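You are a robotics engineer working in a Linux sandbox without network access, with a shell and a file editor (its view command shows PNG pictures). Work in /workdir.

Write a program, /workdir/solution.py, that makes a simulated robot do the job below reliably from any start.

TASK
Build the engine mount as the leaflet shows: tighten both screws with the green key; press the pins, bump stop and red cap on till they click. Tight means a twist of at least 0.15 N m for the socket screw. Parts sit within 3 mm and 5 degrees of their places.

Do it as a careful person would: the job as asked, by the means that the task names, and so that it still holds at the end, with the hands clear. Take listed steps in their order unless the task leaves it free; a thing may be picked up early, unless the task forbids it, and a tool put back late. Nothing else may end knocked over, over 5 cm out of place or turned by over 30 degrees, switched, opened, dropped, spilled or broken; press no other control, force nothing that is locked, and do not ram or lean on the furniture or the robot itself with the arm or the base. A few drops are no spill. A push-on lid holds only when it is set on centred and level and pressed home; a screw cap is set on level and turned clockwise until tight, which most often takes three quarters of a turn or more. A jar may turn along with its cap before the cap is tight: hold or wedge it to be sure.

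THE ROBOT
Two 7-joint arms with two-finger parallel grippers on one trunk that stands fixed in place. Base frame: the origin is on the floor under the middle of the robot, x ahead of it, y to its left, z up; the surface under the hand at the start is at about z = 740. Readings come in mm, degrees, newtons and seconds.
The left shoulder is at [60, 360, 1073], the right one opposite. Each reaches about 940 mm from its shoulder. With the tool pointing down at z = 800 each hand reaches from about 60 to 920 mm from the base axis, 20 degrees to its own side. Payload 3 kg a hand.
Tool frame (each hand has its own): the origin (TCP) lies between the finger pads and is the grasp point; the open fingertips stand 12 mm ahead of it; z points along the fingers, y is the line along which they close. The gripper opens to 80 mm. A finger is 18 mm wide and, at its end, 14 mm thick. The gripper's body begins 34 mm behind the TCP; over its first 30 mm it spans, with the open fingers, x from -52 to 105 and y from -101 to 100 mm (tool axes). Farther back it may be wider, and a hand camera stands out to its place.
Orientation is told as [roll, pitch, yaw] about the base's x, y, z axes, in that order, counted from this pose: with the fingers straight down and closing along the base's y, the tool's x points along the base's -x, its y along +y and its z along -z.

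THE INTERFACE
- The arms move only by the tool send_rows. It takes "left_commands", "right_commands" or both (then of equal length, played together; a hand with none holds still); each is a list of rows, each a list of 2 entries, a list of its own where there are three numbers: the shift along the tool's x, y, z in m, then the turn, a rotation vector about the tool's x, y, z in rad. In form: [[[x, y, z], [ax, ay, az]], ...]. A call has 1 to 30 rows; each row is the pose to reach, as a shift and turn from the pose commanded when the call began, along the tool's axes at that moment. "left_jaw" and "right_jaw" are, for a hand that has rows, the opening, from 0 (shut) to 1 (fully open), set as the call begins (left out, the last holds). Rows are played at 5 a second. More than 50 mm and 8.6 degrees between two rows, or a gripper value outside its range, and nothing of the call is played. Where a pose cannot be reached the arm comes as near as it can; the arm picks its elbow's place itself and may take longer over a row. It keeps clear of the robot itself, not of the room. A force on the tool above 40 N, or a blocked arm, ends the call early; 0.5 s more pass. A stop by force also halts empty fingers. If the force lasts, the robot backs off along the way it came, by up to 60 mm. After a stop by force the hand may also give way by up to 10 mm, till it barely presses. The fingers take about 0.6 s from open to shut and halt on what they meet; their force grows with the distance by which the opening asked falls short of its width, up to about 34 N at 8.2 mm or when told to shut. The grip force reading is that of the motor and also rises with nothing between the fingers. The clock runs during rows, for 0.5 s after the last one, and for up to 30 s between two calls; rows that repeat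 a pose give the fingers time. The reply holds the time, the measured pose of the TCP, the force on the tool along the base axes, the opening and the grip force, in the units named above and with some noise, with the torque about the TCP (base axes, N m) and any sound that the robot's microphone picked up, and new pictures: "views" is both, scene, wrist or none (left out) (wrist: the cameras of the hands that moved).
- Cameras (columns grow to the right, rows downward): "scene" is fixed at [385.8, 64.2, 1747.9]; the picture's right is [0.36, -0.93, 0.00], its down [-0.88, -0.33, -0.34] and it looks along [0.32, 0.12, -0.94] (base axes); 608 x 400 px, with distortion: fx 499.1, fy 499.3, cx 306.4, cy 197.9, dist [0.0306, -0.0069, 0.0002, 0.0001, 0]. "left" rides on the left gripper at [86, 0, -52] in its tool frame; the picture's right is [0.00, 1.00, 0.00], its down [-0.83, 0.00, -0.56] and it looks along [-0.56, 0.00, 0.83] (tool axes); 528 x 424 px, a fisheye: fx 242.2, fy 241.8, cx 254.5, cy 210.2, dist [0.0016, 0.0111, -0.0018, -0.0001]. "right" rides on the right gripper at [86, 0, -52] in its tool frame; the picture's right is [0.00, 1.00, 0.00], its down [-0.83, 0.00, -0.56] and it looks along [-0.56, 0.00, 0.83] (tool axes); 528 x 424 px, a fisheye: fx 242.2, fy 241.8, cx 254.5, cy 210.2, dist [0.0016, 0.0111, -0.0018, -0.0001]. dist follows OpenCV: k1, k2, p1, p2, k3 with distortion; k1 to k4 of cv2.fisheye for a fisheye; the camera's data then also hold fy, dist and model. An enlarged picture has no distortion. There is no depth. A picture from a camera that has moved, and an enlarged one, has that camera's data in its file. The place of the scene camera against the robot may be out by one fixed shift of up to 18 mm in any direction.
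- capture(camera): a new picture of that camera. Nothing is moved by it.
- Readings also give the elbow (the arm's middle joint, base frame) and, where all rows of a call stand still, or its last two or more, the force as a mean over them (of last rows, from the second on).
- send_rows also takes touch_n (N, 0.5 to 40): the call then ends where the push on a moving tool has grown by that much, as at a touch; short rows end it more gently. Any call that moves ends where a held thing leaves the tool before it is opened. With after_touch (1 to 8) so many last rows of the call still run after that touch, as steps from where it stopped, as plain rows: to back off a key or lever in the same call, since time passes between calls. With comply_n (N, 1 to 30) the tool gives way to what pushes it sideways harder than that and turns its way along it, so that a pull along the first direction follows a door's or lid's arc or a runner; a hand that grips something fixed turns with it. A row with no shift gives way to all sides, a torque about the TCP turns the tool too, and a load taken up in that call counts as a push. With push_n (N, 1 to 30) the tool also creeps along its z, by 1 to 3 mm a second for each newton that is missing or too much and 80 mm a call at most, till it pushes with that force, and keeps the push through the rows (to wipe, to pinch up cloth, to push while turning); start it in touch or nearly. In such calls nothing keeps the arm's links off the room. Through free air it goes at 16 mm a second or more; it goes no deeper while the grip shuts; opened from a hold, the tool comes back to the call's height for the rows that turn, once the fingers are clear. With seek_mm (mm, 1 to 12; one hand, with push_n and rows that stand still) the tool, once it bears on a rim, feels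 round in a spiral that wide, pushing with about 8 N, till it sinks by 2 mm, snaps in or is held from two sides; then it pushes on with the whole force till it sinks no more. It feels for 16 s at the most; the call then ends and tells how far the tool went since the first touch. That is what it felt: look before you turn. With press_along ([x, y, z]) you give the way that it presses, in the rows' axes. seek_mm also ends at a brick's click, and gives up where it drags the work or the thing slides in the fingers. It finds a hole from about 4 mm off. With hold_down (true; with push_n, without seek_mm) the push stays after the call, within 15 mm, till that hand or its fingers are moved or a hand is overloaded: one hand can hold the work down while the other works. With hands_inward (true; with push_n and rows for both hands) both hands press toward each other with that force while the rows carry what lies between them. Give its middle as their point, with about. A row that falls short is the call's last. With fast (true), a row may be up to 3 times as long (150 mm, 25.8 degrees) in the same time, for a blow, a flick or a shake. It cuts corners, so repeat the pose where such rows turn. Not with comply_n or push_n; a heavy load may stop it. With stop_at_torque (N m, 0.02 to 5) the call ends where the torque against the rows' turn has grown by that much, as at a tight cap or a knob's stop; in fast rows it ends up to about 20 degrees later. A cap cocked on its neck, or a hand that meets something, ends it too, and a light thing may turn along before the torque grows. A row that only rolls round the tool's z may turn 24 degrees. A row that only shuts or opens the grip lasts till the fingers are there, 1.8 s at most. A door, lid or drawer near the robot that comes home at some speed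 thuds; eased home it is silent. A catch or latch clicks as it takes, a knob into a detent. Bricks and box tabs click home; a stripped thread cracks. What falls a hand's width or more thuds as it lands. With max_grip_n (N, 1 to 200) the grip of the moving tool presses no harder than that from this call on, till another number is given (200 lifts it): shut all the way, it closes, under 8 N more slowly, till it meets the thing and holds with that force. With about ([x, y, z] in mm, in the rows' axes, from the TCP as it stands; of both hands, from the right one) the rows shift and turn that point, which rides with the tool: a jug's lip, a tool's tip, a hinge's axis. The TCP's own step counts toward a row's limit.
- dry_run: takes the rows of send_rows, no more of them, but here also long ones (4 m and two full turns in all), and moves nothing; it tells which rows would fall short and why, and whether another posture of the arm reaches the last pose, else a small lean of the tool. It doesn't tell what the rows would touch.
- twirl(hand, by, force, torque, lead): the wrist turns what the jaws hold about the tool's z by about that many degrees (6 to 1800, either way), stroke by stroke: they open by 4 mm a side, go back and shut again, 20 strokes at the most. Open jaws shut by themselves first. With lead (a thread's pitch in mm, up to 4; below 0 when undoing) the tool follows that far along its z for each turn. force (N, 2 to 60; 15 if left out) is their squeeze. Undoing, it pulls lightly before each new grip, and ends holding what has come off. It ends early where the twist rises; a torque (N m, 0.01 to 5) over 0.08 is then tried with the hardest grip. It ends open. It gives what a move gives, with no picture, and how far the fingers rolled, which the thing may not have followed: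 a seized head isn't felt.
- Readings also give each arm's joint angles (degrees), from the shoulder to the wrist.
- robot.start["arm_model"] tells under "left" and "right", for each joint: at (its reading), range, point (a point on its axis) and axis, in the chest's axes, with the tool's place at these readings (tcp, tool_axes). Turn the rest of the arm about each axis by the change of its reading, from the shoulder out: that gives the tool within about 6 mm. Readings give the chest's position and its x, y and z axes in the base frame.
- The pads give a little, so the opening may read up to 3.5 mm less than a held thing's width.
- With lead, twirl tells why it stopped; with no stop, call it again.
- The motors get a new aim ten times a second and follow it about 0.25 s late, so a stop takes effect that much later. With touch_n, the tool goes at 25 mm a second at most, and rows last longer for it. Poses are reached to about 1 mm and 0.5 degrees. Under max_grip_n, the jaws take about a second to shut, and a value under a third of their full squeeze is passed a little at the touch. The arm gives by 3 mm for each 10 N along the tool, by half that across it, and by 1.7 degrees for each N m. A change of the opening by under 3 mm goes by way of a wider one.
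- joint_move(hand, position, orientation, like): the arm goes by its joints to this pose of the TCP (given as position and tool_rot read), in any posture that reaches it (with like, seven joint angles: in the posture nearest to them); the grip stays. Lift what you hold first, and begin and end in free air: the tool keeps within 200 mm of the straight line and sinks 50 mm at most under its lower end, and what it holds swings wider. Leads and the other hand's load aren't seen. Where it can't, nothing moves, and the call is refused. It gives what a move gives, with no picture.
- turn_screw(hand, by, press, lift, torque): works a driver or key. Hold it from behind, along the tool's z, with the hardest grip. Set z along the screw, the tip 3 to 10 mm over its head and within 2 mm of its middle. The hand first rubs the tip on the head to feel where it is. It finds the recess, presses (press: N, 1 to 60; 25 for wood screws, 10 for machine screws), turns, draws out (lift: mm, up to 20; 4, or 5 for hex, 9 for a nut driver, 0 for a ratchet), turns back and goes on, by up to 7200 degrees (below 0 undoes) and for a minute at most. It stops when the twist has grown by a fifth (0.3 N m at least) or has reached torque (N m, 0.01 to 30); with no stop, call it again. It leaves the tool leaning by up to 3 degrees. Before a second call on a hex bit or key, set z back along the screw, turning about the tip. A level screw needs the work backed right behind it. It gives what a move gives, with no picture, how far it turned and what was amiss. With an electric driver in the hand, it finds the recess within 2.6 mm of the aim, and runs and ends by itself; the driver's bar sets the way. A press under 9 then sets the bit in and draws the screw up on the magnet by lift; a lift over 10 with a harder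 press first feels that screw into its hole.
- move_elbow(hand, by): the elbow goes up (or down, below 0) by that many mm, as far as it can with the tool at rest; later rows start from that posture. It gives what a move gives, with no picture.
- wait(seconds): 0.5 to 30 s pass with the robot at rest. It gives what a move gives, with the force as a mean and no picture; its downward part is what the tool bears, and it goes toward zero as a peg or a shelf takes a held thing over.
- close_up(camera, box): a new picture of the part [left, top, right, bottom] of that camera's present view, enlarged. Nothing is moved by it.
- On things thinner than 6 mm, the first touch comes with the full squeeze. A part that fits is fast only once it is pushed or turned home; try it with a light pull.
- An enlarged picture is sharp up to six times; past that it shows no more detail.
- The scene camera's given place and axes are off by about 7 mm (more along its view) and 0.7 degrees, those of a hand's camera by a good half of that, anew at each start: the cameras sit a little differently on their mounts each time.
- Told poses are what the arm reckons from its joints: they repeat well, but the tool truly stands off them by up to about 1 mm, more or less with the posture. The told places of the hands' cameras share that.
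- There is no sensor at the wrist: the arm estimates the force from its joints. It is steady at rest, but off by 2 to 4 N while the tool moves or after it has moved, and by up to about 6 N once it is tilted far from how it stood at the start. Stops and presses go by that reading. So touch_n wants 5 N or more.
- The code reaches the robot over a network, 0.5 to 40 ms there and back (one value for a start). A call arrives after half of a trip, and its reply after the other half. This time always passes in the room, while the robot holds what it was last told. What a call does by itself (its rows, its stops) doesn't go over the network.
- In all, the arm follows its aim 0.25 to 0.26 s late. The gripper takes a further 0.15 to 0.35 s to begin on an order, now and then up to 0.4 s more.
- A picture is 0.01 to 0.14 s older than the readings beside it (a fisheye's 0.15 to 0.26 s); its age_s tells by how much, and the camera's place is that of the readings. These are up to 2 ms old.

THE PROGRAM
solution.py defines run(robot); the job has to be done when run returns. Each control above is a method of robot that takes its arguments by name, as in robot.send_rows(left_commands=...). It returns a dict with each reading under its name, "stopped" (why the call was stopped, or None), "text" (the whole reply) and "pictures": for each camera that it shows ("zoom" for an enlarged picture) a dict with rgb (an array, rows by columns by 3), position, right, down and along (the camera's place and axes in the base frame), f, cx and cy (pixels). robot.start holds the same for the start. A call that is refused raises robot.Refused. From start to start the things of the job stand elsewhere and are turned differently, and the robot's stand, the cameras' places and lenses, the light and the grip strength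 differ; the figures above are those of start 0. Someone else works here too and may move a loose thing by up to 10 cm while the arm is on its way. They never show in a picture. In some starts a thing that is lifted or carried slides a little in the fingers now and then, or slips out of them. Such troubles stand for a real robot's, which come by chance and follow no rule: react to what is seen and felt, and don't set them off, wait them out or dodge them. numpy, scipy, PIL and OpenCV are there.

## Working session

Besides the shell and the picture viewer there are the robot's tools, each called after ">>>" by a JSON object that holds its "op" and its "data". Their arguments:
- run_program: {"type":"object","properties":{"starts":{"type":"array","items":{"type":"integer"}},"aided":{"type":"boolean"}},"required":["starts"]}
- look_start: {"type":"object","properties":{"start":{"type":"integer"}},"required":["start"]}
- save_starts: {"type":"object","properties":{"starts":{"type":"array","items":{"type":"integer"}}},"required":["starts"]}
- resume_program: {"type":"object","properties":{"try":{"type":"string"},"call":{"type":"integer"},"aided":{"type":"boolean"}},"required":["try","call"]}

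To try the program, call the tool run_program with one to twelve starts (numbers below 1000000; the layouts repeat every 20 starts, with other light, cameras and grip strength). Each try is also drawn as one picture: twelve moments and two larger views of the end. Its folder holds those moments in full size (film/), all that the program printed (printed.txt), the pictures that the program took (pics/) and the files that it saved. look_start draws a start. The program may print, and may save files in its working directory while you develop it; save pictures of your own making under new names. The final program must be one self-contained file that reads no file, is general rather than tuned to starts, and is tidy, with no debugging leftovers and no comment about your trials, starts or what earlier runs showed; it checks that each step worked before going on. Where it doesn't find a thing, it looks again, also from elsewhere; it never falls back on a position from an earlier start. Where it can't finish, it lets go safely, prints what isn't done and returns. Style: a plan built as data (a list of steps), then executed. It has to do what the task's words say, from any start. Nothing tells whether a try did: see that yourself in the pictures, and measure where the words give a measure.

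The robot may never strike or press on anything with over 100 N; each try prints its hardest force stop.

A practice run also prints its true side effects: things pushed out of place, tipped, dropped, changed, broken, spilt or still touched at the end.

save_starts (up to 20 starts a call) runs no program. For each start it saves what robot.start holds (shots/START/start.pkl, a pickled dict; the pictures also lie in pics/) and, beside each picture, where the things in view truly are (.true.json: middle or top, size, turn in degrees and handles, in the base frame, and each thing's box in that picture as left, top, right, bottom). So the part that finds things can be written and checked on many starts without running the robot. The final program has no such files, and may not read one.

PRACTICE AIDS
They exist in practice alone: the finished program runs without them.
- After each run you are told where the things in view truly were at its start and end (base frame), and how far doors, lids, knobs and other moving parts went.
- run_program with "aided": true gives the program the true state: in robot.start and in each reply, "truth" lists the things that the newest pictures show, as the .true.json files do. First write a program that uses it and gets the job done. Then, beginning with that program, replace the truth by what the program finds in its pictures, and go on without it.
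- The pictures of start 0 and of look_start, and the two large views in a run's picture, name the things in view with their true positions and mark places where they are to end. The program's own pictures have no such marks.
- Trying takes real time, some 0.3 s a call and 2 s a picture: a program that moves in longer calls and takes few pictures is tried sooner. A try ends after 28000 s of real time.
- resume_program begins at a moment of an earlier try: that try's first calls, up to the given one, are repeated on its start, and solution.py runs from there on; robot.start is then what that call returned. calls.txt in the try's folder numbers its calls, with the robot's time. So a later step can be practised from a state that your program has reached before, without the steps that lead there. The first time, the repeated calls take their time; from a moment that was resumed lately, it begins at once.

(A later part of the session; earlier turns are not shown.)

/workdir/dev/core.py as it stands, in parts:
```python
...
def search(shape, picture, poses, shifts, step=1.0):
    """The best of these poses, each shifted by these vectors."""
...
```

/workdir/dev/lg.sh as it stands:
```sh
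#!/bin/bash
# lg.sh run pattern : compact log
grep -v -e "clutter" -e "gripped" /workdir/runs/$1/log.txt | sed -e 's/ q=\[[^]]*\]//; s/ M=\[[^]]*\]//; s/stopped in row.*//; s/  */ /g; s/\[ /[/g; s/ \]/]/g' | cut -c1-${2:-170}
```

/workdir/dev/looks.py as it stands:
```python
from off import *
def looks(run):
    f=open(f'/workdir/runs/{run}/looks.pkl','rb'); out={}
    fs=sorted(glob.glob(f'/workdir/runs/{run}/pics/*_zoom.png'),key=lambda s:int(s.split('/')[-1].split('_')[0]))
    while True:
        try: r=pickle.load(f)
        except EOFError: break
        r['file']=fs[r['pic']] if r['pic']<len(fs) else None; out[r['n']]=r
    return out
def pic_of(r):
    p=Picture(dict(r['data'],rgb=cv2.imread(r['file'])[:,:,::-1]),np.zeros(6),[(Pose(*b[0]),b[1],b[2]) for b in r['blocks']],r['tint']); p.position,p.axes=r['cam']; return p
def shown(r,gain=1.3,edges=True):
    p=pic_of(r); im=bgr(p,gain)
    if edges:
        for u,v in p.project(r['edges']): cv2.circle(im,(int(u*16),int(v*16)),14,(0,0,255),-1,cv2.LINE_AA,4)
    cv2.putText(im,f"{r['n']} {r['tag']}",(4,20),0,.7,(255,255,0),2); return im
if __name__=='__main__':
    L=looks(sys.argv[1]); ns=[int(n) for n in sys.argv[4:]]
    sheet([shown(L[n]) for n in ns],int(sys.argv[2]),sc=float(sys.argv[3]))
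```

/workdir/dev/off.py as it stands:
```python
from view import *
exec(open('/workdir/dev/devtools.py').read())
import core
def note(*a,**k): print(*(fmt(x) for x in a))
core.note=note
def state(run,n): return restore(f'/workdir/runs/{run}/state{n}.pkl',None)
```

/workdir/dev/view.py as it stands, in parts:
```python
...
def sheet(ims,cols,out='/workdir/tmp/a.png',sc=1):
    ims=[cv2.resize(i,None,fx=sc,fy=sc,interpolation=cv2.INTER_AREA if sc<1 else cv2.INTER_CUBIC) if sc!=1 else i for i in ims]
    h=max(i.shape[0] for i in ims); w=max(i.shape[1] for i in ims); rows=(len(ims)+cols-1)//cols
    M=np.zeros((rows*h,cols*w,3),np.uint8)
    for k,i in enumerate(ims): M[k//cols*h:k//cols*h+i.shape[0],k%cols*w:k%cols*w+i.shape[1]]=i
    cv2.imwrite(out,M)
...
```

>>> {"op": "run_program", "data": {"starts": [21,22,23,25,26,27,28,29,37,38,39,34], "aided": true}}

```text
start 21: the program ran to its end; ended at 2294 s after 1239 calls; force stops 0; side effects: none; picture: runs/031_start21/film.png
truly, at the start (base frame, mm): rubber ring middle [762.0, 38.0, 745.0], turned 105.0 degrees; rubber ring middle [743.0, 121.0, 745.0], turned 176.0 degrees; rubber ring middle [658.0, 0.0, 745.0], turned -46.0 degrees; rubber ring middle [587.0, 9.0, 745.0], turned -18.0 degrees; mount bush middle [746.0, -99.0, 756.0], turned 143.0 degrees; mount bush middle [906.0, -114.0, 756.0], turned -81.0 degrees; cast mount arm middle [658.0, -130.0, 756.0], turned -90.0 degrees; ribbed top plate middle [615.0, -342.0, 748.0], turned -79.0 degrees; socket screw middle [714.0, -341.0, 754.0], turned -90.0 degrees; socket screw middle [714.0, -385.0, 754.0], turned -90.0 degrees; locating pin middle [714.0, -429.0, 761.0], turned -90.0 degrees; locating pin middle [762.0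, -385.0, 761.0], turned -90.0 degrees; orange bump stop middle [762.0, -341.0, 761.0], turned -90.0 degrees; red thread cap middle [751.0, -480.0, 750.0], turned -52.0 degrees; green t-handle key middle [858.0, -380.0, 792.0], turned -90.0 degrees
truly, at the end (base frame, mm): rubber ring middle [819.0, -115.0, 765.0], turned 93.0 degrees; rubber ring middle [819.0, -115.0, 807.0], turned 95.0 degrees; rubber ring middle [818.0, -205.0, 765.0], turned 163.0 degrees; rubber ring middle [818.0, -205.0, 807.0], turned 162.0 degrees; mount bush middle [819.0, -115.0, 786.0], turned -37.0 degrees; mount bush middle [818.0, -205.0, 786.0], turned -29.0 degrees; cast mount arm middle [794.0, -160.0, 786.0], turned -91.0 degrees; ribbed top plate middle [819.0, -161.0, 821.0], turned -90.0 degrees; socket screw middle [818.0, -115.0, 815.0], turned -154.0 degrees; socket screw middle [818.0, -205.0, 815.0], turned -101.0 degrees; locating pin middle [765.0, -208.0, 787.0], turned -30.0 degrees; locating pin middle [766.0, -112.0, 787.0], turned 20.0 degrees; orange bump stop middle [766.0, -143.0, 789.0], turned -60.0 degrees; red thread cap middle [765.0, -178.0, 793.0], turned 127.0 degrees; red plug middle [770.0, 447.0, 763.0], turned 90.0 degrees; red plug middle [770.0, 393.0, 763.0], turned 90.0 degrees
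tighten screw 2: the screw doesn't come tight

start 22: the program ran to its end; ended at 1376 s after 749 calls; force stops 0; side effects: none; picture: runs/031_start22/film.png
truly, at the start (base frame, mm): rubber ring middle [733.0, -119.0, 745.0], turned -80.0 degrees; rubber ring middle [729.0, 18.0, 745.0], turned 64.0 degrees; rubber ring middle [635.0, 195.0, 745.0], turned 79.0 degrees; rubber ring middle [662.0, 120.0, 745.0], turned -23.0 degrees; mount bush middle [767.0, 94.0, 756.0], turned -23.0 degrees; mount bush middle [821.0, 84.0, 756.0], turned -60.0 degrees; cast mount arm middle [624.0, -91.0, 756.0], turned 177.0 degrees; ribbed top plate middle [684.0, -268.0, 748.0], turned -176.0 degrees; socket screw middle [714.0, -341.0, 754.0], turned -90.0 degrees; socket screw middle [714.0, -385.0, 754.0], turned -90.0 degrees; locating pin middle [714.0, -429.0, 761.0], turned -90.0 degrees; locating pin middle [762.0, -385.0, 761.0], turned -90.0 degrees; orange bump stop middle [762.0, -341.0, 761.0], turned -90.0 degrees; red thread cap middle [809.0, -550.0, 750.0], turned -139.0 degrees; green plug middle [770.0, 283.0, 763.0], turned 90.0 degrees; green plug middle [770.0, 337.0, 763.0], turned 90.0 degrees
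truly, at the end (base frame, mm): rubber ring middle [819.0, -115.0, 765.0], turned 109.0 degrees; rubber ring middle [818.0, -205.0, 765.0], turned -87.0 degrees; rubber ring middle [818.0, -205.0, 807.0], turned 8.0 degrees; rubber ring middle [819.0, -115.0, 807.0], turned 176.0 degrees; mount bush middle [818.0, -205.0, 786.0], turned -123.0 degrees; mount bush middle [819.0, -115.0, 786.0], turned -142.0 degrees; cast mount arm middle [794.0, -160.0, 786.0], turned -90.0 degrees; ribbed top plate middle [819.0, -161.0, 821.0], turned 90.0 degrees; socket screw middle [818.0, -115.0, 815.0], turned 44.0 degrees; socket screw middle [818.0, -205.0, 815.0], turned -65.0 degrees; locating pin middle [766.0, -207.0, 787.0], turned 12.0 degrees; locating pin middle [766.0, -111.0, 787.0], turned 20.0 degrees; orange bump stop middle [766.0, -143.0, 788.0], turned 31.0 degrees; red thread cap middle [766.0, -177.0, 793.0], turned -119.0 degrees; red plug middle [770.0, 447.0, 763.0], turned 90.0 degrees; red plug middle [770.0, 393.0, 763.0], turned 90.0 degrees

start 23: the program ran to its end; ended at 714 s after 355 calls; force stops 0; side effects: em screw is still touched; picture: runs/031_start23/film.png
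truly, at the start (base frame, mm): rubber ring middle [754.0, 166.0, 745.0], turned -11.0 degrees; rubber ring middle [873.0, 104.0, 745.0], turned -54.0 degrees; rubber ring middle [738.0, 249.0, 745.0], turned 77.0 degrees; rubber ring middle [788.0, 98.0, 745.0], turned -168.0 degrees; mount bush middle [874.0, 255.0, 756.0], turned -154.0 degrees; mount bush middle [713.0, 327.0, 756.0], turned 177.0 degrees; cast mount arm middle [671.0, -63.0, 756.0], turned 151.0 degrees; ribbed top plate middle [630.0, -257.0, 748.0], turned 92.0 degrees; socket screw middle [714.0, -241.0, 754.0], turned -90.0 degrees; socket screw middle [714.0, -285.0, 754.0], turned -90.0 degrees; locating pin middle [714.0, -329.0, 761.0], turned -90.0 degrees; locating pin middle [762.0, -285.0, 761.0], turned -90.0 degrees; orange bump stop middle [762.0, -241.0, 761.0], turned -90.0 degrees; red thread cap middle [651.0, 144.0, 750.0], turned 40.0 degrees; green plug middle [770.0, 383.0, 763.0], turned 90.0 degrees
truly, at the end (base frame, mm): rubber ring middle [817.0, -105.0, 765.0], turned 38.0 degrees; rubber ring middle [818.0, -14.0, 807.0], turned -35.0 degrees; rubber ring middle [817.0, -105.0, 807.0], turned -13.0 degrees; rubber ring middle [817.0, -15.0, 765.0], turned 112.0 degrees; mount bush middle [817.0, -14.0, 786.0], turned 155.0 degrees; mount bush middle [817.0, -104.0, 786.0], turned -114.0 degrees; cast mount arm middle [793.0, -59.0, 786.0], turned -90.0 degrees; ribbed top plate middle [822.0, -56.0, 821.0], turned -95.0 degrees; socket screw middle [715.0, -242.0, 789.0], turned -122.0 degrees; socket screw middle [714.0, -285.0, 754.0], turned -90.0 degrees; locating pin middle [714.0, -329.0, 761.0], turned -90.0 degrees; locating pin middle [762.0,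 -285.0, 761.0], turned -90.0 degrees; orange bump stop middle [762.0, -241.0, 761.0], turned -90.0 degrees; red thread cap middle [651.0, 144.0, 750.0], turned 40.0 degrees; green t-handle key middle [858.0, -280.0, 792.0], turned -90.0 degrees; mount foot middle [818.0, -60.0, 782.0], turned -90.0 degrees
fit the screw 1: the screw's thread doesn't catch
fit the screw 1: the screw can't be set there as it lies in the fingers
fit the screw 1: the screw can't be set there as it lies in the fingers
fit the screw 1: the screw can't be set there as it lies in the fingers
fit the screw 1: the screw can't be set there as it lies in the fingers
FAILED 10 fit the screw 1

start 25: the program ran to its end; ended at 2226 s after 1223 calls; force stops 0; side effects: none; picture: runs/031_start25/film.png
truly, at the start (base frame, mm): rubber ring middle [720.0, 195.0, 745.0], turned 171.0 degrees; rubber ring middle [645.0, 180.0, 745.0], turned 96.0 degrees; rubber ring middle [731.0, 82.0, 745.0], turned 154.0 degrees; rubber ring middle [810.0, 145.0, 745.0], turned 119.0 degrees; mount bush middle [809.0, 72.0, 756.0], turned 157.0 degrees; mount bush middle [665.0, 123.0, 756.0], turned 174.0 degrees; cast mount arm middle [666.0, -85.0, 756.0], turned 57.0 degrees; ribbed top plate middle [616.0, -266.0, 748.0], turned 129.0 degrees; socket screw middle [714.0, -291.0, 754.0], turned -90.0 degrees; socket screw middle [714.0, -335.0, 754.0], turned -90.0 degrees; locating pin middle [714.0, -379.0, 761.0], turned -90.0 degrees; locating pin middle [762.0, -335.0, 761.0], turned -90.0 degrees; orange bump stop middle [762.0, -291.0, 761.0], turned -90.0 degrees; red thread cap middle [900.0, -328.0, 750.0], turned -91.0 degrees; green plug middle [770.0, 333.0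, 763.0], turned 90.0 degrees; green plug middle [770.0, 387.0, 763.0], turned 90.0 degrees
truly, at the end (base frame, mm): rubber ring middle [818.0, -155.0, 765.0], turned -129.0 degrees; rubber ring middle [818.0, -155.0, 807.0], turned 46.0 degrees; rubber ring middle [818.0, -65.0, 765.0], turned 152.0 degrees; rubber ring middle [818.0, -65.0, 807.0], turned 49.0 degrees; mount bush middle [818.0, -65.0, 786.0], turned 106.0 degrees; mount bush middle [818.0, -155.0, 786.0], turned -3.0 degrees; cast mount arm middle [794.0, -110.0, 786.0], turned -91.0 degrees; ribbed top plate middle [818.0, -110.0, 821.0], turned -90.0 degrees; socket screw middle [818.0, -65.0, 815.0], turned 37.0 degrees; socket screw middle [818.0, -155.0, 815.0], turned -87.0 degrees; locating pin middle [764.0, -157.0, 787.0], turned -6.0 degrees; locating pin middle [766.0, -61.0, 787.0], turned 30.0 degrees; orange bump stop middle [765.0, -93.0, 788.0], turned 39.0 degrees; red thread cap middle [765.0, -127.0, 793.0], turned -146.0 degrees; green t-handle key middle [715.0, -290.0, 791.0], turned -90.0 degrees; red plug middle [770.0, 443.0, 763.0], turned 90.0 degrees
press on the cap: the cap is no longer where it was
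leave the key in its stand: the key can't be set there as it lies in the fingers
leave the key in its stand: the key can't be set there as it lies in the fingers
leave the key in its stand: the key can't be set there as it lies in the fingers
leave the key in its stand: the key can't be set there as it lies in the fingers
leave the key in its stand: the key can't be set there as it lies in the fingers
FAILED 19 leave the key in its stand

start 26: the program ran to its end; ended at 1767 s after 1008 calls; force stops 0; side effects: none; picture: runs/031_start26/film.png
truly, at the start (base frame, mm): rubber ring middle [738.0, 28.0, 745.0], turned 162.0 degrees; rubber ring middle [839.0, 149.0, 745.0], turned 172.0 degrees; rubber ring middle [806.0, 313.0, 745.0], turned -115.0 degrees; rubber ring middle [641.0, 378.0, 745.0], turned -10.0 degrees; mount bush middle [731.0, -80.0, 756.0], turned 144.0 degrees; mount bush middle [751.0, 145.0, 756.0], turned -154.0 degrees; cast mount arm middle [638.0, 136.0, 756.0], turned 79.0 degrees; ribbed top plate middle [620.0, -224.0, 748.0], turned 176.0 degrees; socket screw middle [714.0, -191.0, 754.0], turned -90.0 degrees; socket screw middle [714.0, -235.0, 754.0], turned -90.0 degrees; locating pin middle [714.0, -279.0, 761.0], turned -90.0 degrees; locating pin middle [762.0, -235.0, 761.0], turned -90.0 degrees; orange bump stop middle [762.0, -191.0, 761.0], turned -90.0 degrees; red thread cap middle [860.0, -311.0, 750.0], turned 16.0 degrees; green plug middle [770.0, 433.0, 763.0], turned 90.0 degrees; green plug middle [770.0, 487.0, 763.0], turned 90.0 degrees
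truly, at the end (base frame, mm): rubber ring middle [819.0, 35.0, 765.0], turned 150.0 degrees; rubber ring middle [818.0, -55.0, 765.0], turned -109.0 degrees; rubber ring middle [819.0, 35.0, 807.0], turned 173.0 degrees; rubber ring middle [818.0, -55.0, 807.0], turned -120.0 degrees; mount bush middle [818.0, -55.0, 786.0], turned -177.0 degrees; mount bush middle [819.0, 35.0, 786.0], turned 136.0 degrees; cast mount arm middle [794.0, -9.0, 786.0], turned -91.0 degrees; ribbed top plate middle [818.0, -10.0, 821.0], turned -91.0 degrees; socket screw middle [818.0, 35.0, 815.0], turned 141.0 degrees; socket screw middle [818.0, -55.0, 815.0], turned 0.0 degrees; locating pin middle [765.0, -57.0, 787.0], turned 40.0 degrees; locating pin middle [766.0, 39.0, 787.0], turned -59.0 degrees; orange bump stop middle [766.0, 7.0, 788.0], turned 40.0 degrees; red thread cap middle [765.0, -27.0, 793.0], turned 26.0 degrees; green plug middle [770.0, 487.0, 763.0], turned 90.0 degrees; green plug middle [770.0, 433.0, 763.0], turned 90.0 degrees
fit the upper ring 1: the ring is no longer where it was

start 27: the program ran to its end; ended at 1611 s after 833 calls; force stops 0; side effects: none; picture: runs/031_start27/film.png
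truly, at the start (base frame, mm): rubber ring middle [775.0, 131.0, 745.0], turned 156.0 degrees; rubber ring middle [742.0, 203.0, 745.0], turned 57.0 degrees; rubber ring middle [638.0, 107.0, 745.0], turned 68.0 degrees; rubber ring middle [891.0, 71.0, 745.0], turned 51.0 degrees; mount bush middle [859.0, 187.0, 756.0], turned 7.0 degrees; mount bush middle [726.0, 68.0, 756.0], turned -66.0 degrees; cast mount arm middle [670.0, -65.0, 756.0], turned -96.0 degrees; ribbed top plate middle [622.0, -278.0, 748.0], turned -127.0 degrees; socket screw middle [714.0, -291.0, 754.0], turned -90.0 degrees; socket screw middle [714.0, -335.0, 754.0], turned -90.0 degrees; locating pin middle [714.0, -379.0, 761.0], turned -90.0 degrees; locating pin middle [762.0, -335.0, 761.0], turned -90.0 degrees; orange bump stop middle [762.0, -291.0, 761.0], turned -90.0 degrees; red thread cap middle [753.0, -46.0, 750.0], turned -63.0 degrees; green t-handle key middle [858.0, -330.0, 792.0], turned -90.0 degrees; mount foot middle [818.0, -110.0, 782.0], turned -90.0 degrees
truly, at the end (base frame, mm): rubber ring middle [818.0, -65.0, 765.0], turned -124.0 degrees; rubber ring middle [819.0, -65.0, 807.0], turned -23.0 degrees; rubber ring middle [818.0, -155.0, 765.0], turned -108.0 degrees; rubber ring middle [818.0, -155.0, 807.0], turned -59.0 degrees; mount bush middle [818.0, -155.0, 786.0], turned 97.0 degrees; mount bush middle [819.0, -65.0, 786.0], turned -36.0 degrees; cast mount arm middle [794.0, -110.0, 786.0], turned -91.0 degrees; ribbed top plate middle [818.0, -110.0, 821.0], turned 89.0 degrees; socket screw middle [818.0, -65.0, 815.0], turned 5.0 degrees; socket screw middle [818.0, -155.0, 815.0], turned -106.0 degrees; locating pin middle [765.0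, -157.0, 787.0], turned -40.0 degrees; locating pin middle [766.0, -61.0, 787.0], turned 30.0 degrees; orange bump stop middle [766.0, -93.0, 788.0], turned -60.0 degrees; red thread cap middle [765.0, -127.0, 793.0], turned -163.0 degrees; red plug middle [770.0, 443.0, 763.0], turned 90.0 degrees; red plug middle [770.0, 497.0, 763.0], turned 90.0 degrees
fit the lower ring 2: the ring is no longer where it was

start 28: the program ran to its end; ended at 781 s after 441 calls; force stops 0; side effects: none; picture: runs/031_start28/film.png
truly, at the start (base frame, mm): rubber ring middle [831.0, 183.0, 745.0], turned -157.0 degrees; rubber ring middle [646.0, 58.0, 745.0], turned 150.0 degrees; rubber ring middle [648.0, 221.0, 745.0], turned -171.0 degrees; rubber ring middle [754.0, 47.0, 745.0], turned 55.0 degrees; mount bush middle [728.0, 187.0, 756.0], turned 45.0 degrees; mount bush middle [731.0, -58.0, 756.0], turned -134.0 degrees; cast mount arm middle [629.0, -119.0, 756.0], turned -102.0 degrees; ribbed top plate middle [756.0, -480.0, 748.0], turned -32.0 degrees; socket screw middle [714.0, -291.0, 754.0], turned -90.0 degrees; socket screw middle [714.0, -335.0, 754.0], turned -90.0 degrees; locating pin middle [714.0, -379.0, 761.0], turned -90.0 degrees; locating pin middle [762.0, -335.0, 761.0], turned -90.0 degrees; orange bump stop middle [762.0, -291.0, 761.0], turned -90.0 degrees; red thread cap middle [622.0, -237.0, 750.0], turned 15.0 degrees; green t-handle key middle [858.0, -330.0, 792.0], turned -90.0 degrees; green plug middle [770.0, 333.0, 763.0], turned 90.0 degrees
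truly, at the end (base frame, mm): rubber ring middle [818.0, -65.0, 807.0], turned 134.0 degrees; rubber ring middle [818.0, -155.0, 765.0], turned -4.0 degrees; rubber ring middle [817.0, -155.0, 807.0], turned 89.0 degrees; rubber ring middle [818.0, -65.0, 765.0], turned 55.0 degrees; mount bush middle [817.0, -155.0, 786.0], turned -25.0 degrees; mount bush middle [817.0, -65.0, 786.0], turned -124.0 degrees; cast mount arm middle [793.0, -110.0, 786.0], turned -91.0 degrees; ribbed top plate middle [818.0, -110.0, 821.0], turned 89.0 degrees; socket screw middle [818.0, -65.0, 822.0], turned -28.0 degrees; socket screw middle [726.0, -298.0, 762.0], turned -130.0 degrees; locating pin middle [714.0, -379.0, 761.0], turned -90.0 degrees; locating pin middle [762.0, -335.0, 761.0], turned -90.0 degrees; orange bump stop middle [762.0, -291.0, 761.0], turned -90.0 degrees; red thread cap middle [622.0, -237.0, 750.0], turned 15.0 degrees; red plug middle [770.0, 443.0, 763.0], turned 90.0 degrees; red plug middle [770.0, 497.0, 763.0], turned 90.0 degrees
fit the screw 2: the hand was stopped on its way
fit the screw 2: no screw is in sight
fit the screw 2: no screw is in sight
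fit the screw 2: no screw is in sight
fit the screw 2: no screw is in sight
FAILED 11 fit the screw 2

start 29: the program ran to its end; ended at 1532 s after 819 calls; force stops 0; side effects: none; picture: runs/031_start29/film.png
truly, at the start (base frame, mm): rubber ring middle [799.0, 237.0, 745.0], turned 103.0 degrees; rubber ring middle [668.0, 214.0, 745.0], turned 155.0 degrees; rubber ring middle [722.0, -62.0, 745.0], turned 15.0 degrees; rubber ring middle [617.0, 128.0, 745.0], turned 179.0 degrees; mount bush middle [809.0, -251.0, 756.0], turned 98.0 degrees; mount bush middle [865.0, 139.0, 756.0], turned -104.0 degrees; cast mount arm middle [622.0, -56.0, 756.0], turned -85.0 degrees; ribbed top plate middle [622.0, -207.0, 748.0], turned 30.0 degrees; socket screw middle [714.0, -241.0, 754.0], turned -90.0 degrees; socket screw middle [714.0, -285.0, 754.0], turned -90.0 degrees; locating pin middle [714.0, -329.0, 761.0], turned -90.0 degrees; locating pin middle [762.0, -285.0, 761.0], turned -90.0 degrees; orange bump stop middle [762.0, -241.0, 761.0], turned -90.0 degrees; red thread cap middle [708.0, 1.0, 750.0], turned 39.0 degrees; green plug middle [770.0, 383.0, 763.0], turned 90.0 degrees; green plug middle [770.0, 437.0, 763.0], turned 90.0 degrees
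truly, at the end (base frame, mm): rubber ring middle [819.0, -15.0, 807.0], turned 22.0 degrees; rubber ring middle [818.0, -105.0, 807.0], turned 74.0 degrees; rubber ring middle [818.0, -15.0, 765.0], turned 44.0 degrees; rubber ring middle [818.0, -105.0, 765.0], turned 18.0 degrees; mount bush middle [818.0, -105.0, 786.0], turned 117.0 degrees; mount bush middle [819.0, -15.0, 786.0], turned -125.0 degrees; cast mount arm middle [794.0, -59.0, 786.0], turned -91.0 degrees; ribbed top plate middle [818.0, -59.0, 821.0], turned -91.0 degrees; socket screw middle [818.0, -15.0, 815.0], turned -103.0 degrees; socket screw middle [818.0, -105.0, 815.0], turned 179.0 degrees; locating pin middle [764.0, -106.0, 787.0], turned 70.0 degrees; locating pin middle [766.0, -10.0, 787.0], turned -79.0 degrees; orange bump stop middle [766.0, -42.0, 788.0], turned 70.0 degrees; red thread cap middle [765.0, -76.0, 793.0], turned 148.0 degrees; green plug middle [770.0, 437.0, 763.0], turned 90.0 degrees; red plug middle [770.0, 493.0, 763.0], turned 90.0 degrees

start 37: the program ran to its end; ended at 2364 s after 1326 calls; force stops 0; side effects: none; picture: runs/031_start37/film.png
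truly, at the start (base frame, mm): rubber ring middle [926.0, 260.0, 745.0], turned -67.0 degrees; rubber ring middle [625.0, 219.0, 745.0], turned 12.0 degrees; rubber ring middle [828.0, 158.0, 745.0], turned 86.0 degrees; rubber ring middle [807.0, 66.0, 745.0], turned -136.0 degrees; mount bush middle [611.0, 120.0, 756.0], turned 178.0 degrees; mount bush middle [729.0, 45.0, 756.0], turned 11.0 degrees; cast mount arm middle [658.0, -80.0, 756.0], turned -90.0 degrees; ribbed top plate middle [615.0, -236.0, 748.0], turned -64.0 degrees; socket screw middle [714.0, -291.0, 754.0], turned -90.0 degrees; socket screw middle [714.0, -335.0, 754.0], turned -90.0 degrees; locating pin middle [714.0, -379.0, 761.0], turned -90.0 degrees; locating pin middle [762.0, -335.0, 761.0], turned -90.0 degrees; orange bump stop middle [762.0, -291.0, 761.0], turned -90.0 degrees; red thread cap middle [840.0, -491.0, 750.0], turned 59.0 degrees; green plug middle [770.0, 333.0, 763.0], turned 90.0 degrees; green plug middle [770.0, 387.0, 763.0], turned 90.0 degrees
truly, at the end (base frame, mm): rubber ring middle [817.0, -155.0, 807.0], turned 143.0 degrees; rubber ring middle [818.0, -155.0, 765.0], turned -49.0 degrees; rubber ring middle [818.0, -65.0, 807.0], turned 15.0 degrees; rubber ring middle [818.0, -65.0, 765.0], turned -76.0 degrees; mount bush middle [817.0, -155.0, 786.0], turned 38.0 degrees; mount bush middle [818.0, -65.0, 786.0], turned 43.0 degrees; cast mount arm middle [793.0, -110.0, 786.0], turned -91.0 degrees; ribbed top plate middle [819.0, -110.0, 821.0], turned 90.0 degrees; socket screw middle [818.0, -65.0, 815.0], turned -77.0 degrees; socket screw middle [818.0, -155.0, 821.0], turned 78.0 degrees; locating pin middle [714.0, -379.0, 761.0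], turned -90.0 degrees; locating pin middle [762.0, -335.0, 761.0], turned -90.0 degrees; orange bump stop middle [762.0, -291.0, 761.0], turned -90.0 degrees; red thread cap middle [840.0, -491.0, 750.0], turned 59.0 degrees; red plug middle [770.0, 443.0, 763.0], turned 90.0 degrees; red plug middle [770.0, 497.0, 763.0], turned 90.0 degrees
fit the bush 1: the hand was stopped on its way up
tighten screw 2: the screw's head doesn't show
tighten screw 2: the screw's head doesn't show
tighten screw 2: the screw's head doesn't show
tighten screw 2: the screw's head doesn't show
tighten screw 2: the screw's head doesn't show
FAILED 13 tighten screw 2

start 38: the program ran to its end; ended at 1671 s after 952 calls; force stops 0; side effects: none; picture: runs/031_start38/film.png
truly, at the start (base frame, mm): rubber ring middle [680.0, 338.0, 745.0], turned 61.0 degrees; rubber ring middle [782.0, 169.0, 745.0], turned -154.0 degrees; rubber ring middle [784.0, 260.0, 745.0], turned 111.0 degrees; rubber ring middle [629.0, 232.0, 745.0], turned -32.0 degrees; mount bush middle [814.0, 389.0, 756.0], turned 118.0 degrees; mount bush middle [880.0, 324.0, 756.0], turned 110.0 degrees; cast mount arm middle [659.0, 56.0, 756.0], turned -87.0 degrees; ribbed top plate middle [832.0, -394.0, 748.0], turned -168.0 degrees; socket screw middle [714.0, -191.0, 754.0], turned -90.0 degrees; socket screw middle [714.0, -235.0, 754.0], turned -90.0 degrees; locating pin middle [714.0, -279.0, 761.0], turned -90.0 degrees; locating pin middle [762.0, -235.0, 761.0], turned -90.0 degrees; orange bump stop middle [762.0, -191.0, 761.0], turned -90.0 degrees; red thread cap middle [706.0, -58.0, 750.0], turned 11.0 degrees; green t-handle key middle [858.0, -230.0, 792.0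], turned -90.0 degrees; green plug middle [770.0, 433.0, 763.0], turned 90.0 degrees
truly, at the end (base frame, mm): rubber ring middle [818.0, -55.0, 807.0], turned -31.0 degrees; rubber ring middle [819.0, 35.0, 765.0], turned 166.0 degrees; rubber ring middle [818.0, -55.0, 765.0], turned 50.0 degrees; rubber ring middle [819.0, 35.0, 807.0], turned -121.0 degrees; mount bush middle [818.0, -55.0, 786.0], turned -1.0 degrees; mount bush middle [819.0, 35.0, 786.0], turned 89.0 degrees; cast mount arm middle [794.0, -9.0, 786.0], turned -91.0 degrees; ribbed top plate middle [818.0, -9.0, 821.0], turned -91.0 degrees; socket screw middle [818.0, 35.0, 815.0], turned 148.0 degrees; socket screw middle [818.0, -55.0, 815.0], turned -16.0 degrees; locating pin middle [764.0, -56.0, 787.0], turned 67.0 degrees; locating pin middle [766.0, 40.0, 787.0], turned -59.0 degrees; orange bump stop middle [766.0, 8.0, 788.0], turned 70.0 degrees; red thread cap middle [765.0, -26.0, 793.0], turned -39.0 degrees; green plug middle [770.0, 433.0, 763.0], turned 90.0 degrees; green plug middle [770.0, 487.0, 763.0], turned 90.0 degrees
fit the cast arm: the cast arm is no longer where it was

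start 39: the program ran to its end; ended at 555 s after 300 calls; force stops 0; side effects: none; picture: runs/031_start39/film.png
truly, at the start (base frame, mm): rubber ring middle [833.0, 260.0, 745.0], turned -168.0 degrees; rubber ring middle [610.0, 201.0, 745.0], turned 8.0 degrees; rubber ring middle [695.0, 354.0, 745.0], turned -144.0 degrees; rubber ring middle [740.0, 285.0, 745.0], turned -87.0 degrees; mount bush middle [876.0, 432.0, 756.0], turned 177.0 degrees; mount bush middle [704.0, 214.0, 756.0], turned 51.0 degrees; cast mount arm middle [673.0, 70.0, 756.0], turned -3.0 degrees; ribbed top plate middle [590.0, -225.0, 748.0], turned 95.0 degrees; socket screw middle [714.0, -141.0, 754.0], turned -90.0 degrees; socket screw middle [714.0, -185.0, 754.0], turned -90.0 degrees; locating pin middle [714.0, -229.0, 761.0], turned -90.0 degrees; locating pin middle [762.0, -185.0, 761.0], turned -90.0 degrees; orange bump stop middle [762.0, -141.0, 761.0], turned -90.0 degrees; red thread cap middle [671.0, -65.0, 750.0], turned -27.0 degrees; green t-handle key middle [858.0, -180.0, 792.0], turned -90.0 degrees; green plug middle [770.0, 483.0, 763.0], turned 90.0 degrees
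truly, at the end (base frame, mm): rubber ring middle [818.0, 85.0, 765.0], turned 152.0 degrees; rubber ring middle [818.0, -4.0, 765.0], turned 48.0 degrees; rubber ring middle [817.0, -4.0, 807.0], turned 116.0 degrees; rubber ring middle [817.0, 86.0, 807.0], turned -137.0 degrees; mount bush middle [817.0, -4.0, 786.0], turned 126.0 degrees; mount bush middle [817.0, 85.0, 786.0], turned 21.0 degrees; cast mount arm middle [792.0, 40.0, 786.0], turned -90.0 degrees; ribbed top plate middle [817.0, 41.0, 821.0], turned 90.0 degrees; socket screw middle [644.0, 28.0, 750.0], turned 136.0 degrees; socket screw middle [714.0, -185.0, 754.0], turned -90.0 degrees; locating pin middle [714.0, -229.0, 761.0], turned -90.0 degrees; locating pin middle [762.0, -185.0, 761.0], turned -90.0 degrees; orange bump stop middle [762.0, -141.0, 761.0], turned -90.0 degrees; red thread cap middle [671.0, -65.0, 750.0], turned -27.0 degrees; green plug middle [770.0, 483.0, 763.0], turned 90.0 degrees; green plug middle [770.0, 537.0, 763.0], turned 90.0 degrees
fit the screw 1: the hand was stopped on its way
fit the screw 1: the arm doesn't reach that far
fit the screw 1: row 1 steps farther than a row can; nothing moved
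fit the screw 1: row 1 steps farther than a row can; nothing moved
fit the screw 1: row 1 steps farther than a row can; nothing moved
FAILED 10 fit the screw 1

start 34: the program ran to its end; ended at 962 s after 497 calls; force stops 0; side effects: none; picture: runs/031_start34/film.png
truly, at the start (base frame, mm): rubber ring middle [735.0, 195.0, 745.0], turned -62.0 degrees; rubber ring middle [913.0, 201.0, 745.0], turned 57.0 degrees; rubber ring middle [733.0, 123.0, 745.0], turned 6.0 degrees; rubber ring middle [825.0, 153.0, 745.0], turned 177.0 degrees; mount bush middle [732.0, 5.0, 756.0], turned 83.0 degrees; mount bush middle [673.0, 55.0, 756.0], turned 10.0 degrees; cast mount arm middle [705.0, -97.0, 756.0], turned 162.0 degrees; ribbed top plate middle [721.0, -453.0, 748.0], turned -145.0 degrees; socket screw middle [764.0, -241.0, 754.0], turned -90.0 degrees; socket screw middle [764.0, -285.0, 754.0], turned -90.0 degrees; locating pin middle [764.0, -329.0, 761.0], turned -90.0 degrees; locating pin middle [812.0, -285.0, 761.0], turned -90.0 degrees; orange bump stop middle [812.0, -241.0, 761.0], turned -90.0 degrees; red thread cap middle [718.0, -224.0, 750.0], turned 162.0 degrees; green plug middle [820.0, 383.0, 763.0], turned 90.0 degrees; green plug middle [820.0, 437.0, 763.0], turned 90.0 degrees
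truly, at the end (base frame, mm): rubber ring middle [868.0, -105.0, 765.0], turned -43.0 degrees; rubber ring middle [869.0, -15.0, 807.0], turned 27.0 degrees; rubber ring middle [868.0, -15.0, 765.0], turned -74.0 degrees; rubber ring middle [868.0, -105.0, 807.0], turned -170.0 degrees; mount bush middle [868.0, -15.0, 786.0], turned -7.0 degrees; mount bush middle [868.0, -105.0, 786.0], turned -91.0 degrees; cast mount arm middle [844.0, -60.0, 786.0], turned -90.0 degrees; ribbed top plate middle [869.0, -61.0, 821.0], turned 90.0 degrees; socket screw middle [868.0, -15.0, 822.0], turned -29.0 degrees; socket screw middle [764.0, -285.0, 754.0], turned -90.0 degrees; locating pin middle [764.0, -329.0, 761.0], turned -90.0 degrees; locating pin middle [812.0, -285.0, 761.0], turned -90.0 degrees; orange bump stop middle [812.0, -241.0, 761.0], turned -90.0 degrees; red thread cap middle [675.0, -138.0, 750.0], turned 122.0 degrees
fit the upper ring 1: the ring is no longer where it was
fit the screw 2: the hands find no way to bring a screw to its seat
fit the screw 2: the hands find no way to bring a screw to its seat
fit the screw 2: the hands find no way to bring a screw to its seat
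fit the screw 2: the hands find no way to bring a screw to its seat
fit the screw 2: the hands find no way to bring a screw to its seat
FAILED 11 fit the screw 2
```

```bash
cd /workdir; for s in 28 39; do echo == $s; grep -n "TROUBLE" -B7 -m1 runs/031_start$s/log.txt | cut -c1-330; grep -A8 -m1 TROUBLE runs/031_start$s/log.txt | tail -8 | cut -c1-260; done
```

```text
== 28
131-[319] sight [ 817.27 -154.96  817.  ] [-0.49 -0.11  0.  ] 0.86 #50
132-[319] inner [-0.49 -0.37  0.  ] 0.83 #51
133-[323] pick screw <r c190 t30 w13 tip1.8 turn0 0.88> [ 713.89 -335.25  756.  ] [-0.2  -0.21  0.  ] 0.65 0.00 #52
134-[326] gripped | p=[ 713.9 -335.1  772.1] F=[-0.2  0.   1.4] M=[ 0.13 -0.04  0.05] w=11.7 q=[ 0 63  6 62 -8 85 -4] 
135-[328] reference #53 TRUE [-0.15 -0.1  -0.1 ] tilt 0 vs 0
136-[331] SOUND heard thud
137-[331] STOP stopped in row 9 (right hand): the held thing left the tool; the commanded pose is now the measured one
138:[331] TROUBLE the hand was stopped on its way
[352] found cap 1 0.80[ 622.14 -236.48]
[358] tray bump stop 0.58[ 761.98 -291.24] 0.11[ 762.04 -378.49] 0.09[ 712.68 -378.48]
[358] tray screw 0.18[ 712.43 -335.66] 0.14[ 715.41 -293.79] 0.10[ 761.94 -337.65]
[358] tray pin 0.45[ 762.03 -335.19] 0.37[ 714.19 -379.11] 0.15[ 716.3  -294.06]
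[358] clutter
[358] TROUBLE no screw is in sight
[379] found cap 1 0.81[ 622.06 -236.71]
[385] tray bump stop 0.91[ 761.86 -291.1 ] 0.09[ 762.05 -378.57] 0.07[ 712.73 -291.51]
== 39
114-[278] sight [817.36  87.64 817.  ] [0.13 1.61 0.  ] 0.85 #44
115-[278] inner [ 0.4   0.79 -0.  ] 0.53 #45
116-[283] pick screw <l c10 t45 w13 tip1.8 turn0 0.88> [ 713.95 -139.99  756.  ] [ 0.68 -0.74  0.  ] 0.78 0.00 #46
117-[286] gripped | p=[ 714.4 -140.2  772.7] F=[0.2 1.2 1. ] M=[ 0.04 -0.19 -0.04] w=10.7 q=[ 33  69  14  62 -79  43 -77] 
118-[288] reference #47 TRUE [-2.31 -0.34 -0.3 ] tilt 0 vs 0
119-[291] SOUND heard thud
120-[291] STOP stopped in row 20 (left hand): the held thing left the tool; the commanded pose is now the measured one
121:[291] TROUBLE the hand was stopped on its way
[293] OFF AIM [np.float64(700.0), np.float64(470.0), np.float64(1010.0), 180, 0] [  -5.  -171.4  -50.3] [-16.5   11.78 107.37] | p=[695.  298.6 959.7] F=[-3.4 -0.7 -1.1] M=[ 0.16 -0.35  0.11] w=79.6 q=[ -62   99  103  105  -87   90 -209] left hand out of reach
[293] TROUBLE the arm doesn't reach that far
[294] OFF AIM [np.float64(700.0), np.float64(470.0), np.float64(1010.0), 180, 0] [  -5.  -171.5  -50.3] [-16.5   11.78 107.37] | p=[695.  298.5 959.7] F=[-3.  -0.7 -1.1] M=[ 0.16 -0.3   0.1 ] w=79.6 q=[ -62   99  103  105  -87   90 -209] 
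[297] TROUBLE row 1 steps farther than a row can; nothing moved
[298] TROUBLE row 1 steps farther than a row can; nothing moved
[299] TROUBLE row 1 steps farther than a row can; nothing moved
[299] FAILED
[300] == END
```

```bash
cd /workdir && dev/lg.sh 031_start23 190 | sed -n '/STEP 9/,/TROUBLE/p' | head -24; echo; dev/lg.sh 031_start37 200 | grep -B6 -A10 -m1 TROUBLE
```

```text
[274] == STEP 9 fit the plate t 552.90 cpu 67 01:00:40
[274] choose plate 1.40 <r c182 t20 w40 tip7 turn180 1.00> <r c360 t20 w40 tip7 turn180 1.00>
[280] sight [817.78 -15.04 812.] [-0.5 0.55 -0.] 0.99 #41
[283] sight [817.63 -104.92 812.] [-0.72 0.68 -0.] 0.99 #42
[287] pick plate <r c182 t20 w40 tip7 turn180 1.00> [629.67 -256.9 740.] [-0.72 0.06 -0.] 0.39 0.00 #43
[292] reference #44 TRUE [-0.23 -0.22 0.4] tilt 0 vs 0
[297] in hand [-0.36 0.54 -1.58] [-0.49 -0.93 0.24] 0.82 #45 TRUE [-0.7 0.14 0.1] tilt 0 vs 0
[297] firm [0.34 -0.29 -0.] [-0.36 -2.75 0.19] 0.67
[299] lowered False [0.85 0.01 2.39] | p=[818.5 -59.6 834.5] F=[6. -0.9 3.6] w=39.8 
[300] let go | p=[818.3 -59.6 834.5] F=[3.4 0.5 0.1] w=53.8 
[303] placed [-0.12 0.13 -0.94] 0.61 #46
[303] level [0.33 -0.05 -0.] -0.06 0.47
[303] == STEP 10 fit the screw 1 t 609.60 cpu 68 01:01:20
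[303] choose screw 0.60 0.60 <r c290 t45 w13 tip1.8 turn0 0.88> <r c90 t45 w13 tip1.8 turn0 0.48>
[308] sight [817.72 -14.69 817.] [-0.56 0.9 0.] 0.91 #47
[308] inner [-0.48 0.58 0.] 0.95 #48
[313] pick screw <r c290 t45 w13 tip1.8 turn0 0.88> [714.05 -241.4 756.] [-0.17 -0.09 0.] 0.69 0.00 #49
[318] reference #50 TRUE [-0.39 0.11 -0.] tilt 0 vs 0
[325] in hand SLID [-1.21 -0.04 -3.49] [0. 8.56 -0.] 0.91 #51 TRUE [-0.12 -0.3 0.2] tilt 0 vs 0
[325] firm [0.12 -0.1 0.] [-0. -0. 0.] 0.60
[331] in hand [0.41 0.08 0.39] [0. -0.14 0.] 0.95 #52 TRUE [2.32 0.29 3.7] tilt 9 vs 0
[331] firm [0.36 0.08 0.] [-0. -0. 0.] 0.90
[333] lowered False [0.65 0.3 0.1] | p=[817.1 -14.8 845.4] F=[2.9 -3. 3.7] w=11.6 
[335] lowered True [0.45 0.62 6.2] | p=[816.9 -14.5 844.5] F=[3.1 -2.8 4.1] w=11.6 

[125] == STEP 3 fit the bush 1 t 272.00 cpu 54 00:57:12
[125] choose bush 1.39 1.39 <r c320 t20 w28 tip14 turn0 1.00> <r c360 t20 w28 tip14 turn0 0.99>
[129] sight [817.49 -64.68 812.] [0.51 -0.64 0.] 1.00 #12
[133] pick bush <r c320 t20 w28 tip14 turn0 1.00> [728.66 45.44 740.] [0.39 -0.35 -0.] 0.84 0.00 #13
[138] reference #14 TRUE [0.66 0.34 -0.1] tilt 0 vs 0
[139] STOP 
[139] TROUBLE the hand was stopped on its way up
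[160] found cast arm 1 0.88[682.16 -79.17]
[160] found plate 2 0.74[614.2 -234.67] 0.08[824.95 682.73]
[160] found ring 2 0.81[826.58 158.52] 0.79[924.58 260.42]
[160] found bush 8 0.65[729.36 46.61] 0.61[610.26 121.08] 0.16[749.78 687.24]
[160] found cap 1 0.87[838.14 -489.95]
[166] tray bump stop 0.93[761.58 -289.96] 0.09[761.57 -377.63] 0.08[761.53 -331.5]
[166] tray screw 0.76[713.6 -333.88] 0.71[713.58 -289.86] 0.08[761.36 -336.88]
[166] tray pin 0.63[761.63 -333.9] 0.52[713.68 -377.87] 0.01[758.22 -375.56]
[166] choose bush 1.39 1.39 <r c320 t20 w28 tip14 turn0 1.00> <r c360 t20 w28 tip14 turn0 0.99>
[169] sight [817.47 -64.44 812.] [0.49 -0.39 0.] 1.00 #16
```

```bash
cd /workdir && grep -h "SLID" runs/031*/log.txt -H | sed 's/runs.031_//; s/.log.txt//' | cut -c1-170 | awk -F: '{c[$1]++; if (c[$1]<=4) print}'; cd dev; python3 - <<'E'
from looks import *
L=looks('031_start23'); M=looks('031_start39'); N=looks('031_start28')
sheet([shown(L[50]),shown(L[51]),shown(L[51],edges=False),shown(M[46]),shown(M[47]),shown(N[53])],3,sc=.8)
E
```

```text
start21:[611] in hand SLID [ 1.9  -0.02  0.57] [-0.13 -6.51  0.23] 0.82 #93 TRUE [7.77 0.28 1.26] tilt 8 vs 0
start23:[325] in hand SLID [-1.21 -0.04 -3.49] [ 0.    8.56 -0.  ] 0.91 #51 TRUE [-0.12 -0.3   0.2 ] tilt 0 vs 0
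start23:[355] in hand SLID [1.42 0.18 4.99] [-0.    1.03 -0.  ] 0.96 #53 TRUE [0.9  0.4  4.71] tilt 1 vs 0
start25:[629] in hand SLID [3.89 0.19 1.45] [  0.22 -12.72  -0.05] 0.74 #97 TRUE [12.85  0.35  2.78] tilt 13 vs 1
start25:[766] in hand SLID [2.82 0.   0.93] [ 0.21 -8.87 -0.37] 0.75 #121 TRUE [10.03  0.58  1.64] tilt 10 vs 1
start25:[791] in hand SLID [2.44 0.01 0.8 ] [ 0.08 -8.   -0.35] 0.76 #125 TRUE [8.84 0.37 1.65] tilt 9 vs 0
start25:[843] in hand SLID [ 2.19 -0.03  0.54] [-0.28 -6.44  0.47] 0.78 #134 TRUE [ 6.99 -0.38  1.46] tilt 8 vs 0
start26:[791] in hand SLID [ 1.23 -0.05  0.18] [-0.14 -6.16 -0.64] 0.75 #115 TRUE [ 3.78 -0.72  0.57] tilt 3 vs 0
start26:[878] in hand SLID [1.79 0.05 0.5 ] [-0.17 -5.67  0.94] 0.77 #130 TRUE [ 3.24 -1.06  0.69] tilt 3 vs 0
start26:[887] in hand SLID [-1.86  0.18 -0.39] [ 0.1   5.17 -0.93] 0.76 #132 TRUE [-2.09 -0.77 -0.04] tilt 3 vs 0
start28:[300] in hand SLID [-0.76 -0.02 -2.7 ] [-0.    7.01  0.  ] 0.86 #48 TRUE [ 0.68 -0.3   0.3 ] tilt 2 vs 0
start29:[306] in hand SLID [-2.22  0.18 -3.43] [-0.    9.04  0.  ] 0.88 #48 TRUE [-1.32  0.62 -0.1 ] tilt 1 vs 0
start29:[386] in hand SLID [-5.98 -0.23 -0.56] [ 0.12 -4.82 -0.7 ] 0.76 #60 TRUE [ 1.55 -0.23 -0.44] tilt 0 vs 0
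start29:[394] in hand SLID [ 7.58  0.16 -1.02] [-0.2   4.07  0.24] 0.90 #61 TRUE [ 5.22 -0.03 -0.5 ] tilt 5 vs 1
start29:[426] in hand SLID [-4.83 -0.2  -0.86] [ 0.01 -2.6  -0.84] 0.80 #65 TRUE [ 0.41 -0.32 -0.22] tilt 1 vs 0
start37:[368] in hand SLID [-0.51 -0.01 -2.46] [-0.    6.87 -0.  ] 0.90 #55 TRUE [-0.46 -0.22 -0.5 ] tilt 1 vs 0
start37:[618] in hand SLID [-0.89  0.07  0.57] [0.07 5.12 0.05] 0.72 #92 TRUE [1.63 0.68 1.44] tilt 1 vs 0
start37:[724] in hand SLID [-2.04  0.03 -0.61] [ 0.14  5.56 -0.24] 0.61 #107 TRUE [7.38 0.73 1.65] tilt 8 vs 0
start37:[884] in hand SLID [-2.1   0.27 -0.63] [ 0.23  5.08 -0.35] 0.58 #127 TRUE [7.53 1.01 1.6 ] tilt 9 vs 0
start38:[937] in hand SLID [-2.13  0.18 -1.9 ] [-0.   -2.46  0.  ] 0.92 #137 TRUE [-0.93 -0.43  0.4 ] tilt 0 vs 0
```

View /workdir/tmp/a.png

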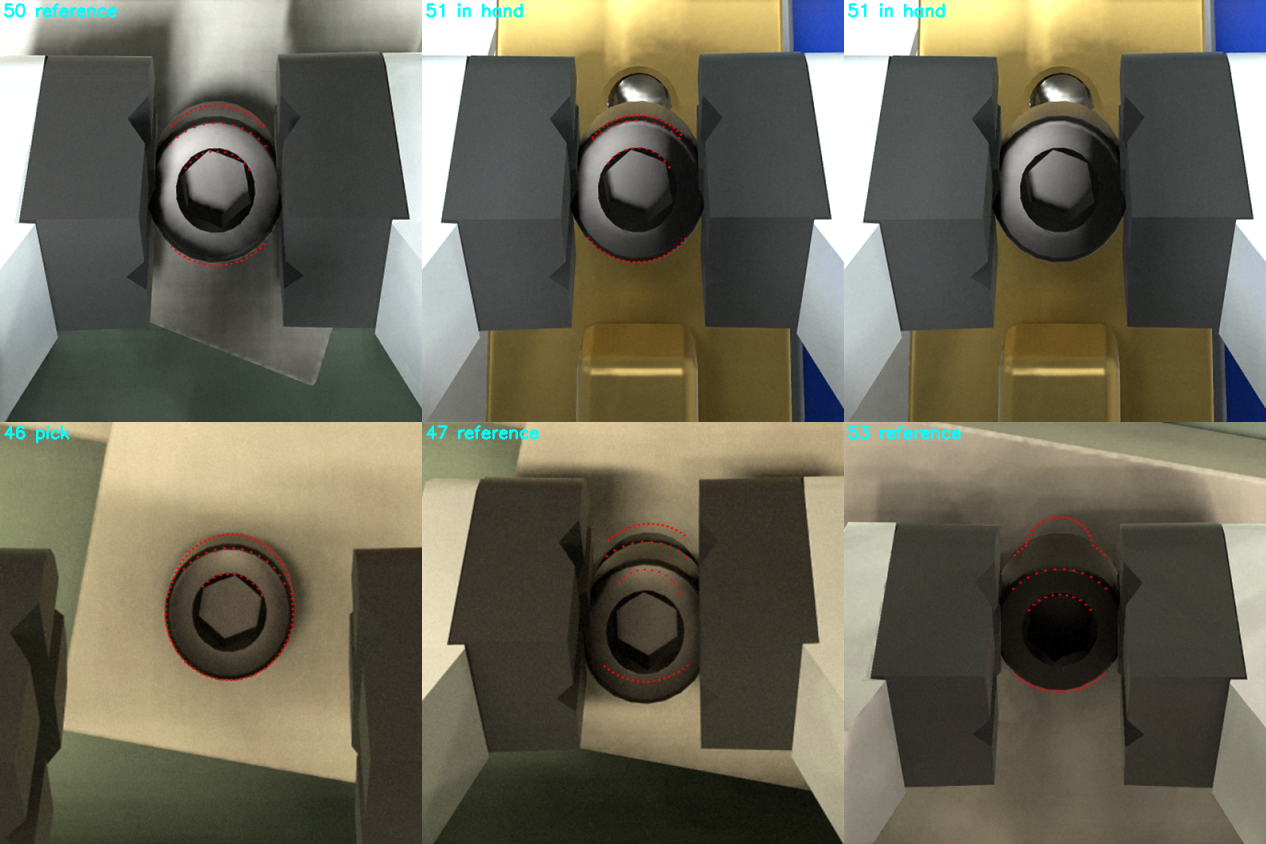

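```bash
cd /workdir && python3 - <<'E'
import re,glob,numpy as np
for f in sorted(glob.glob('runs/031*/log.txt')):
    kind=None; first=False; out=[]
    for l in open(f):
        m=re.search(r'\] pick ([a-z ]+) <(\w) c(-?\d+) t(-?\d+) w(\d+)',l)
        if m: kind=m.group(1); st=m.group(2,4,5); first=True
        m=re.search(r'(reference|in hand).*#(\d+) TRUE \[(.*?)\] tilt (\S+)',l)
        if m and kind!='key':
            v=np.array(m.group(3).split(),float)
            if m.group(1)=='reference': ref=v
            elif first:
                first=False
                if np.linalg.norm(v-ref)>1.8 or m.group(4) not in('0','1','2','None') or np.linalg.norm(ref)>2: out.append(f'{kind}{st} #{m.group(2)} ref{ref} now{v} tilt{m.group(4)}')
    print(f[9:16],*out,sep='\n   ')
E
```

```text
start21
   plate('r', '20', '14') #42 ref[-2.02  0.41  0.5 ] now[-2.18 -0.35 -0.7 ] tilt0
   cap('r', '20', '15') #181 ref[-1.01  0.91  0.5 ] now[ 0.94 -0.14  0.4 ] tilt0
start22
   cap('r', '20', '15') #112 ref[-1.65  0.02  1.2 ] now[-1.5  -0.22  0.7 ] tilt0
start23
start25
   screw('r', '45', '13') #48 ref[-0.84  0.15 -0.3 ] now[-1.32 -0.51  0.7 ] tilt3
   pin('r', '15', '13') #143 ref[0.17 0.04 0.6 ] now[ 0.02  0.16 -2.6 ] tilt0
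start26
start27
start28
start29
   bush('l', '25', '28') #15 ref[ 0.21  2.25 -0.  ] now[ 0.64  2.08 -0.4 ] tilt0
start34
start37
   plate('r', '20', '40') #49 ref[-1.11  0.4   0.2 ] now[-0.76  0.38 -2.6 ] tilt1
start38
   screw('l', '45', '13') #52 ref[-1.94  0.62 -0.3 ] now[-1.5   0.15 -0.  ] tilt1
start39
   cast arm('l', '20', '44') #26 ref[-1.01 -0.94  0.32] now[0.43 0.31 0.81] tilt0
```

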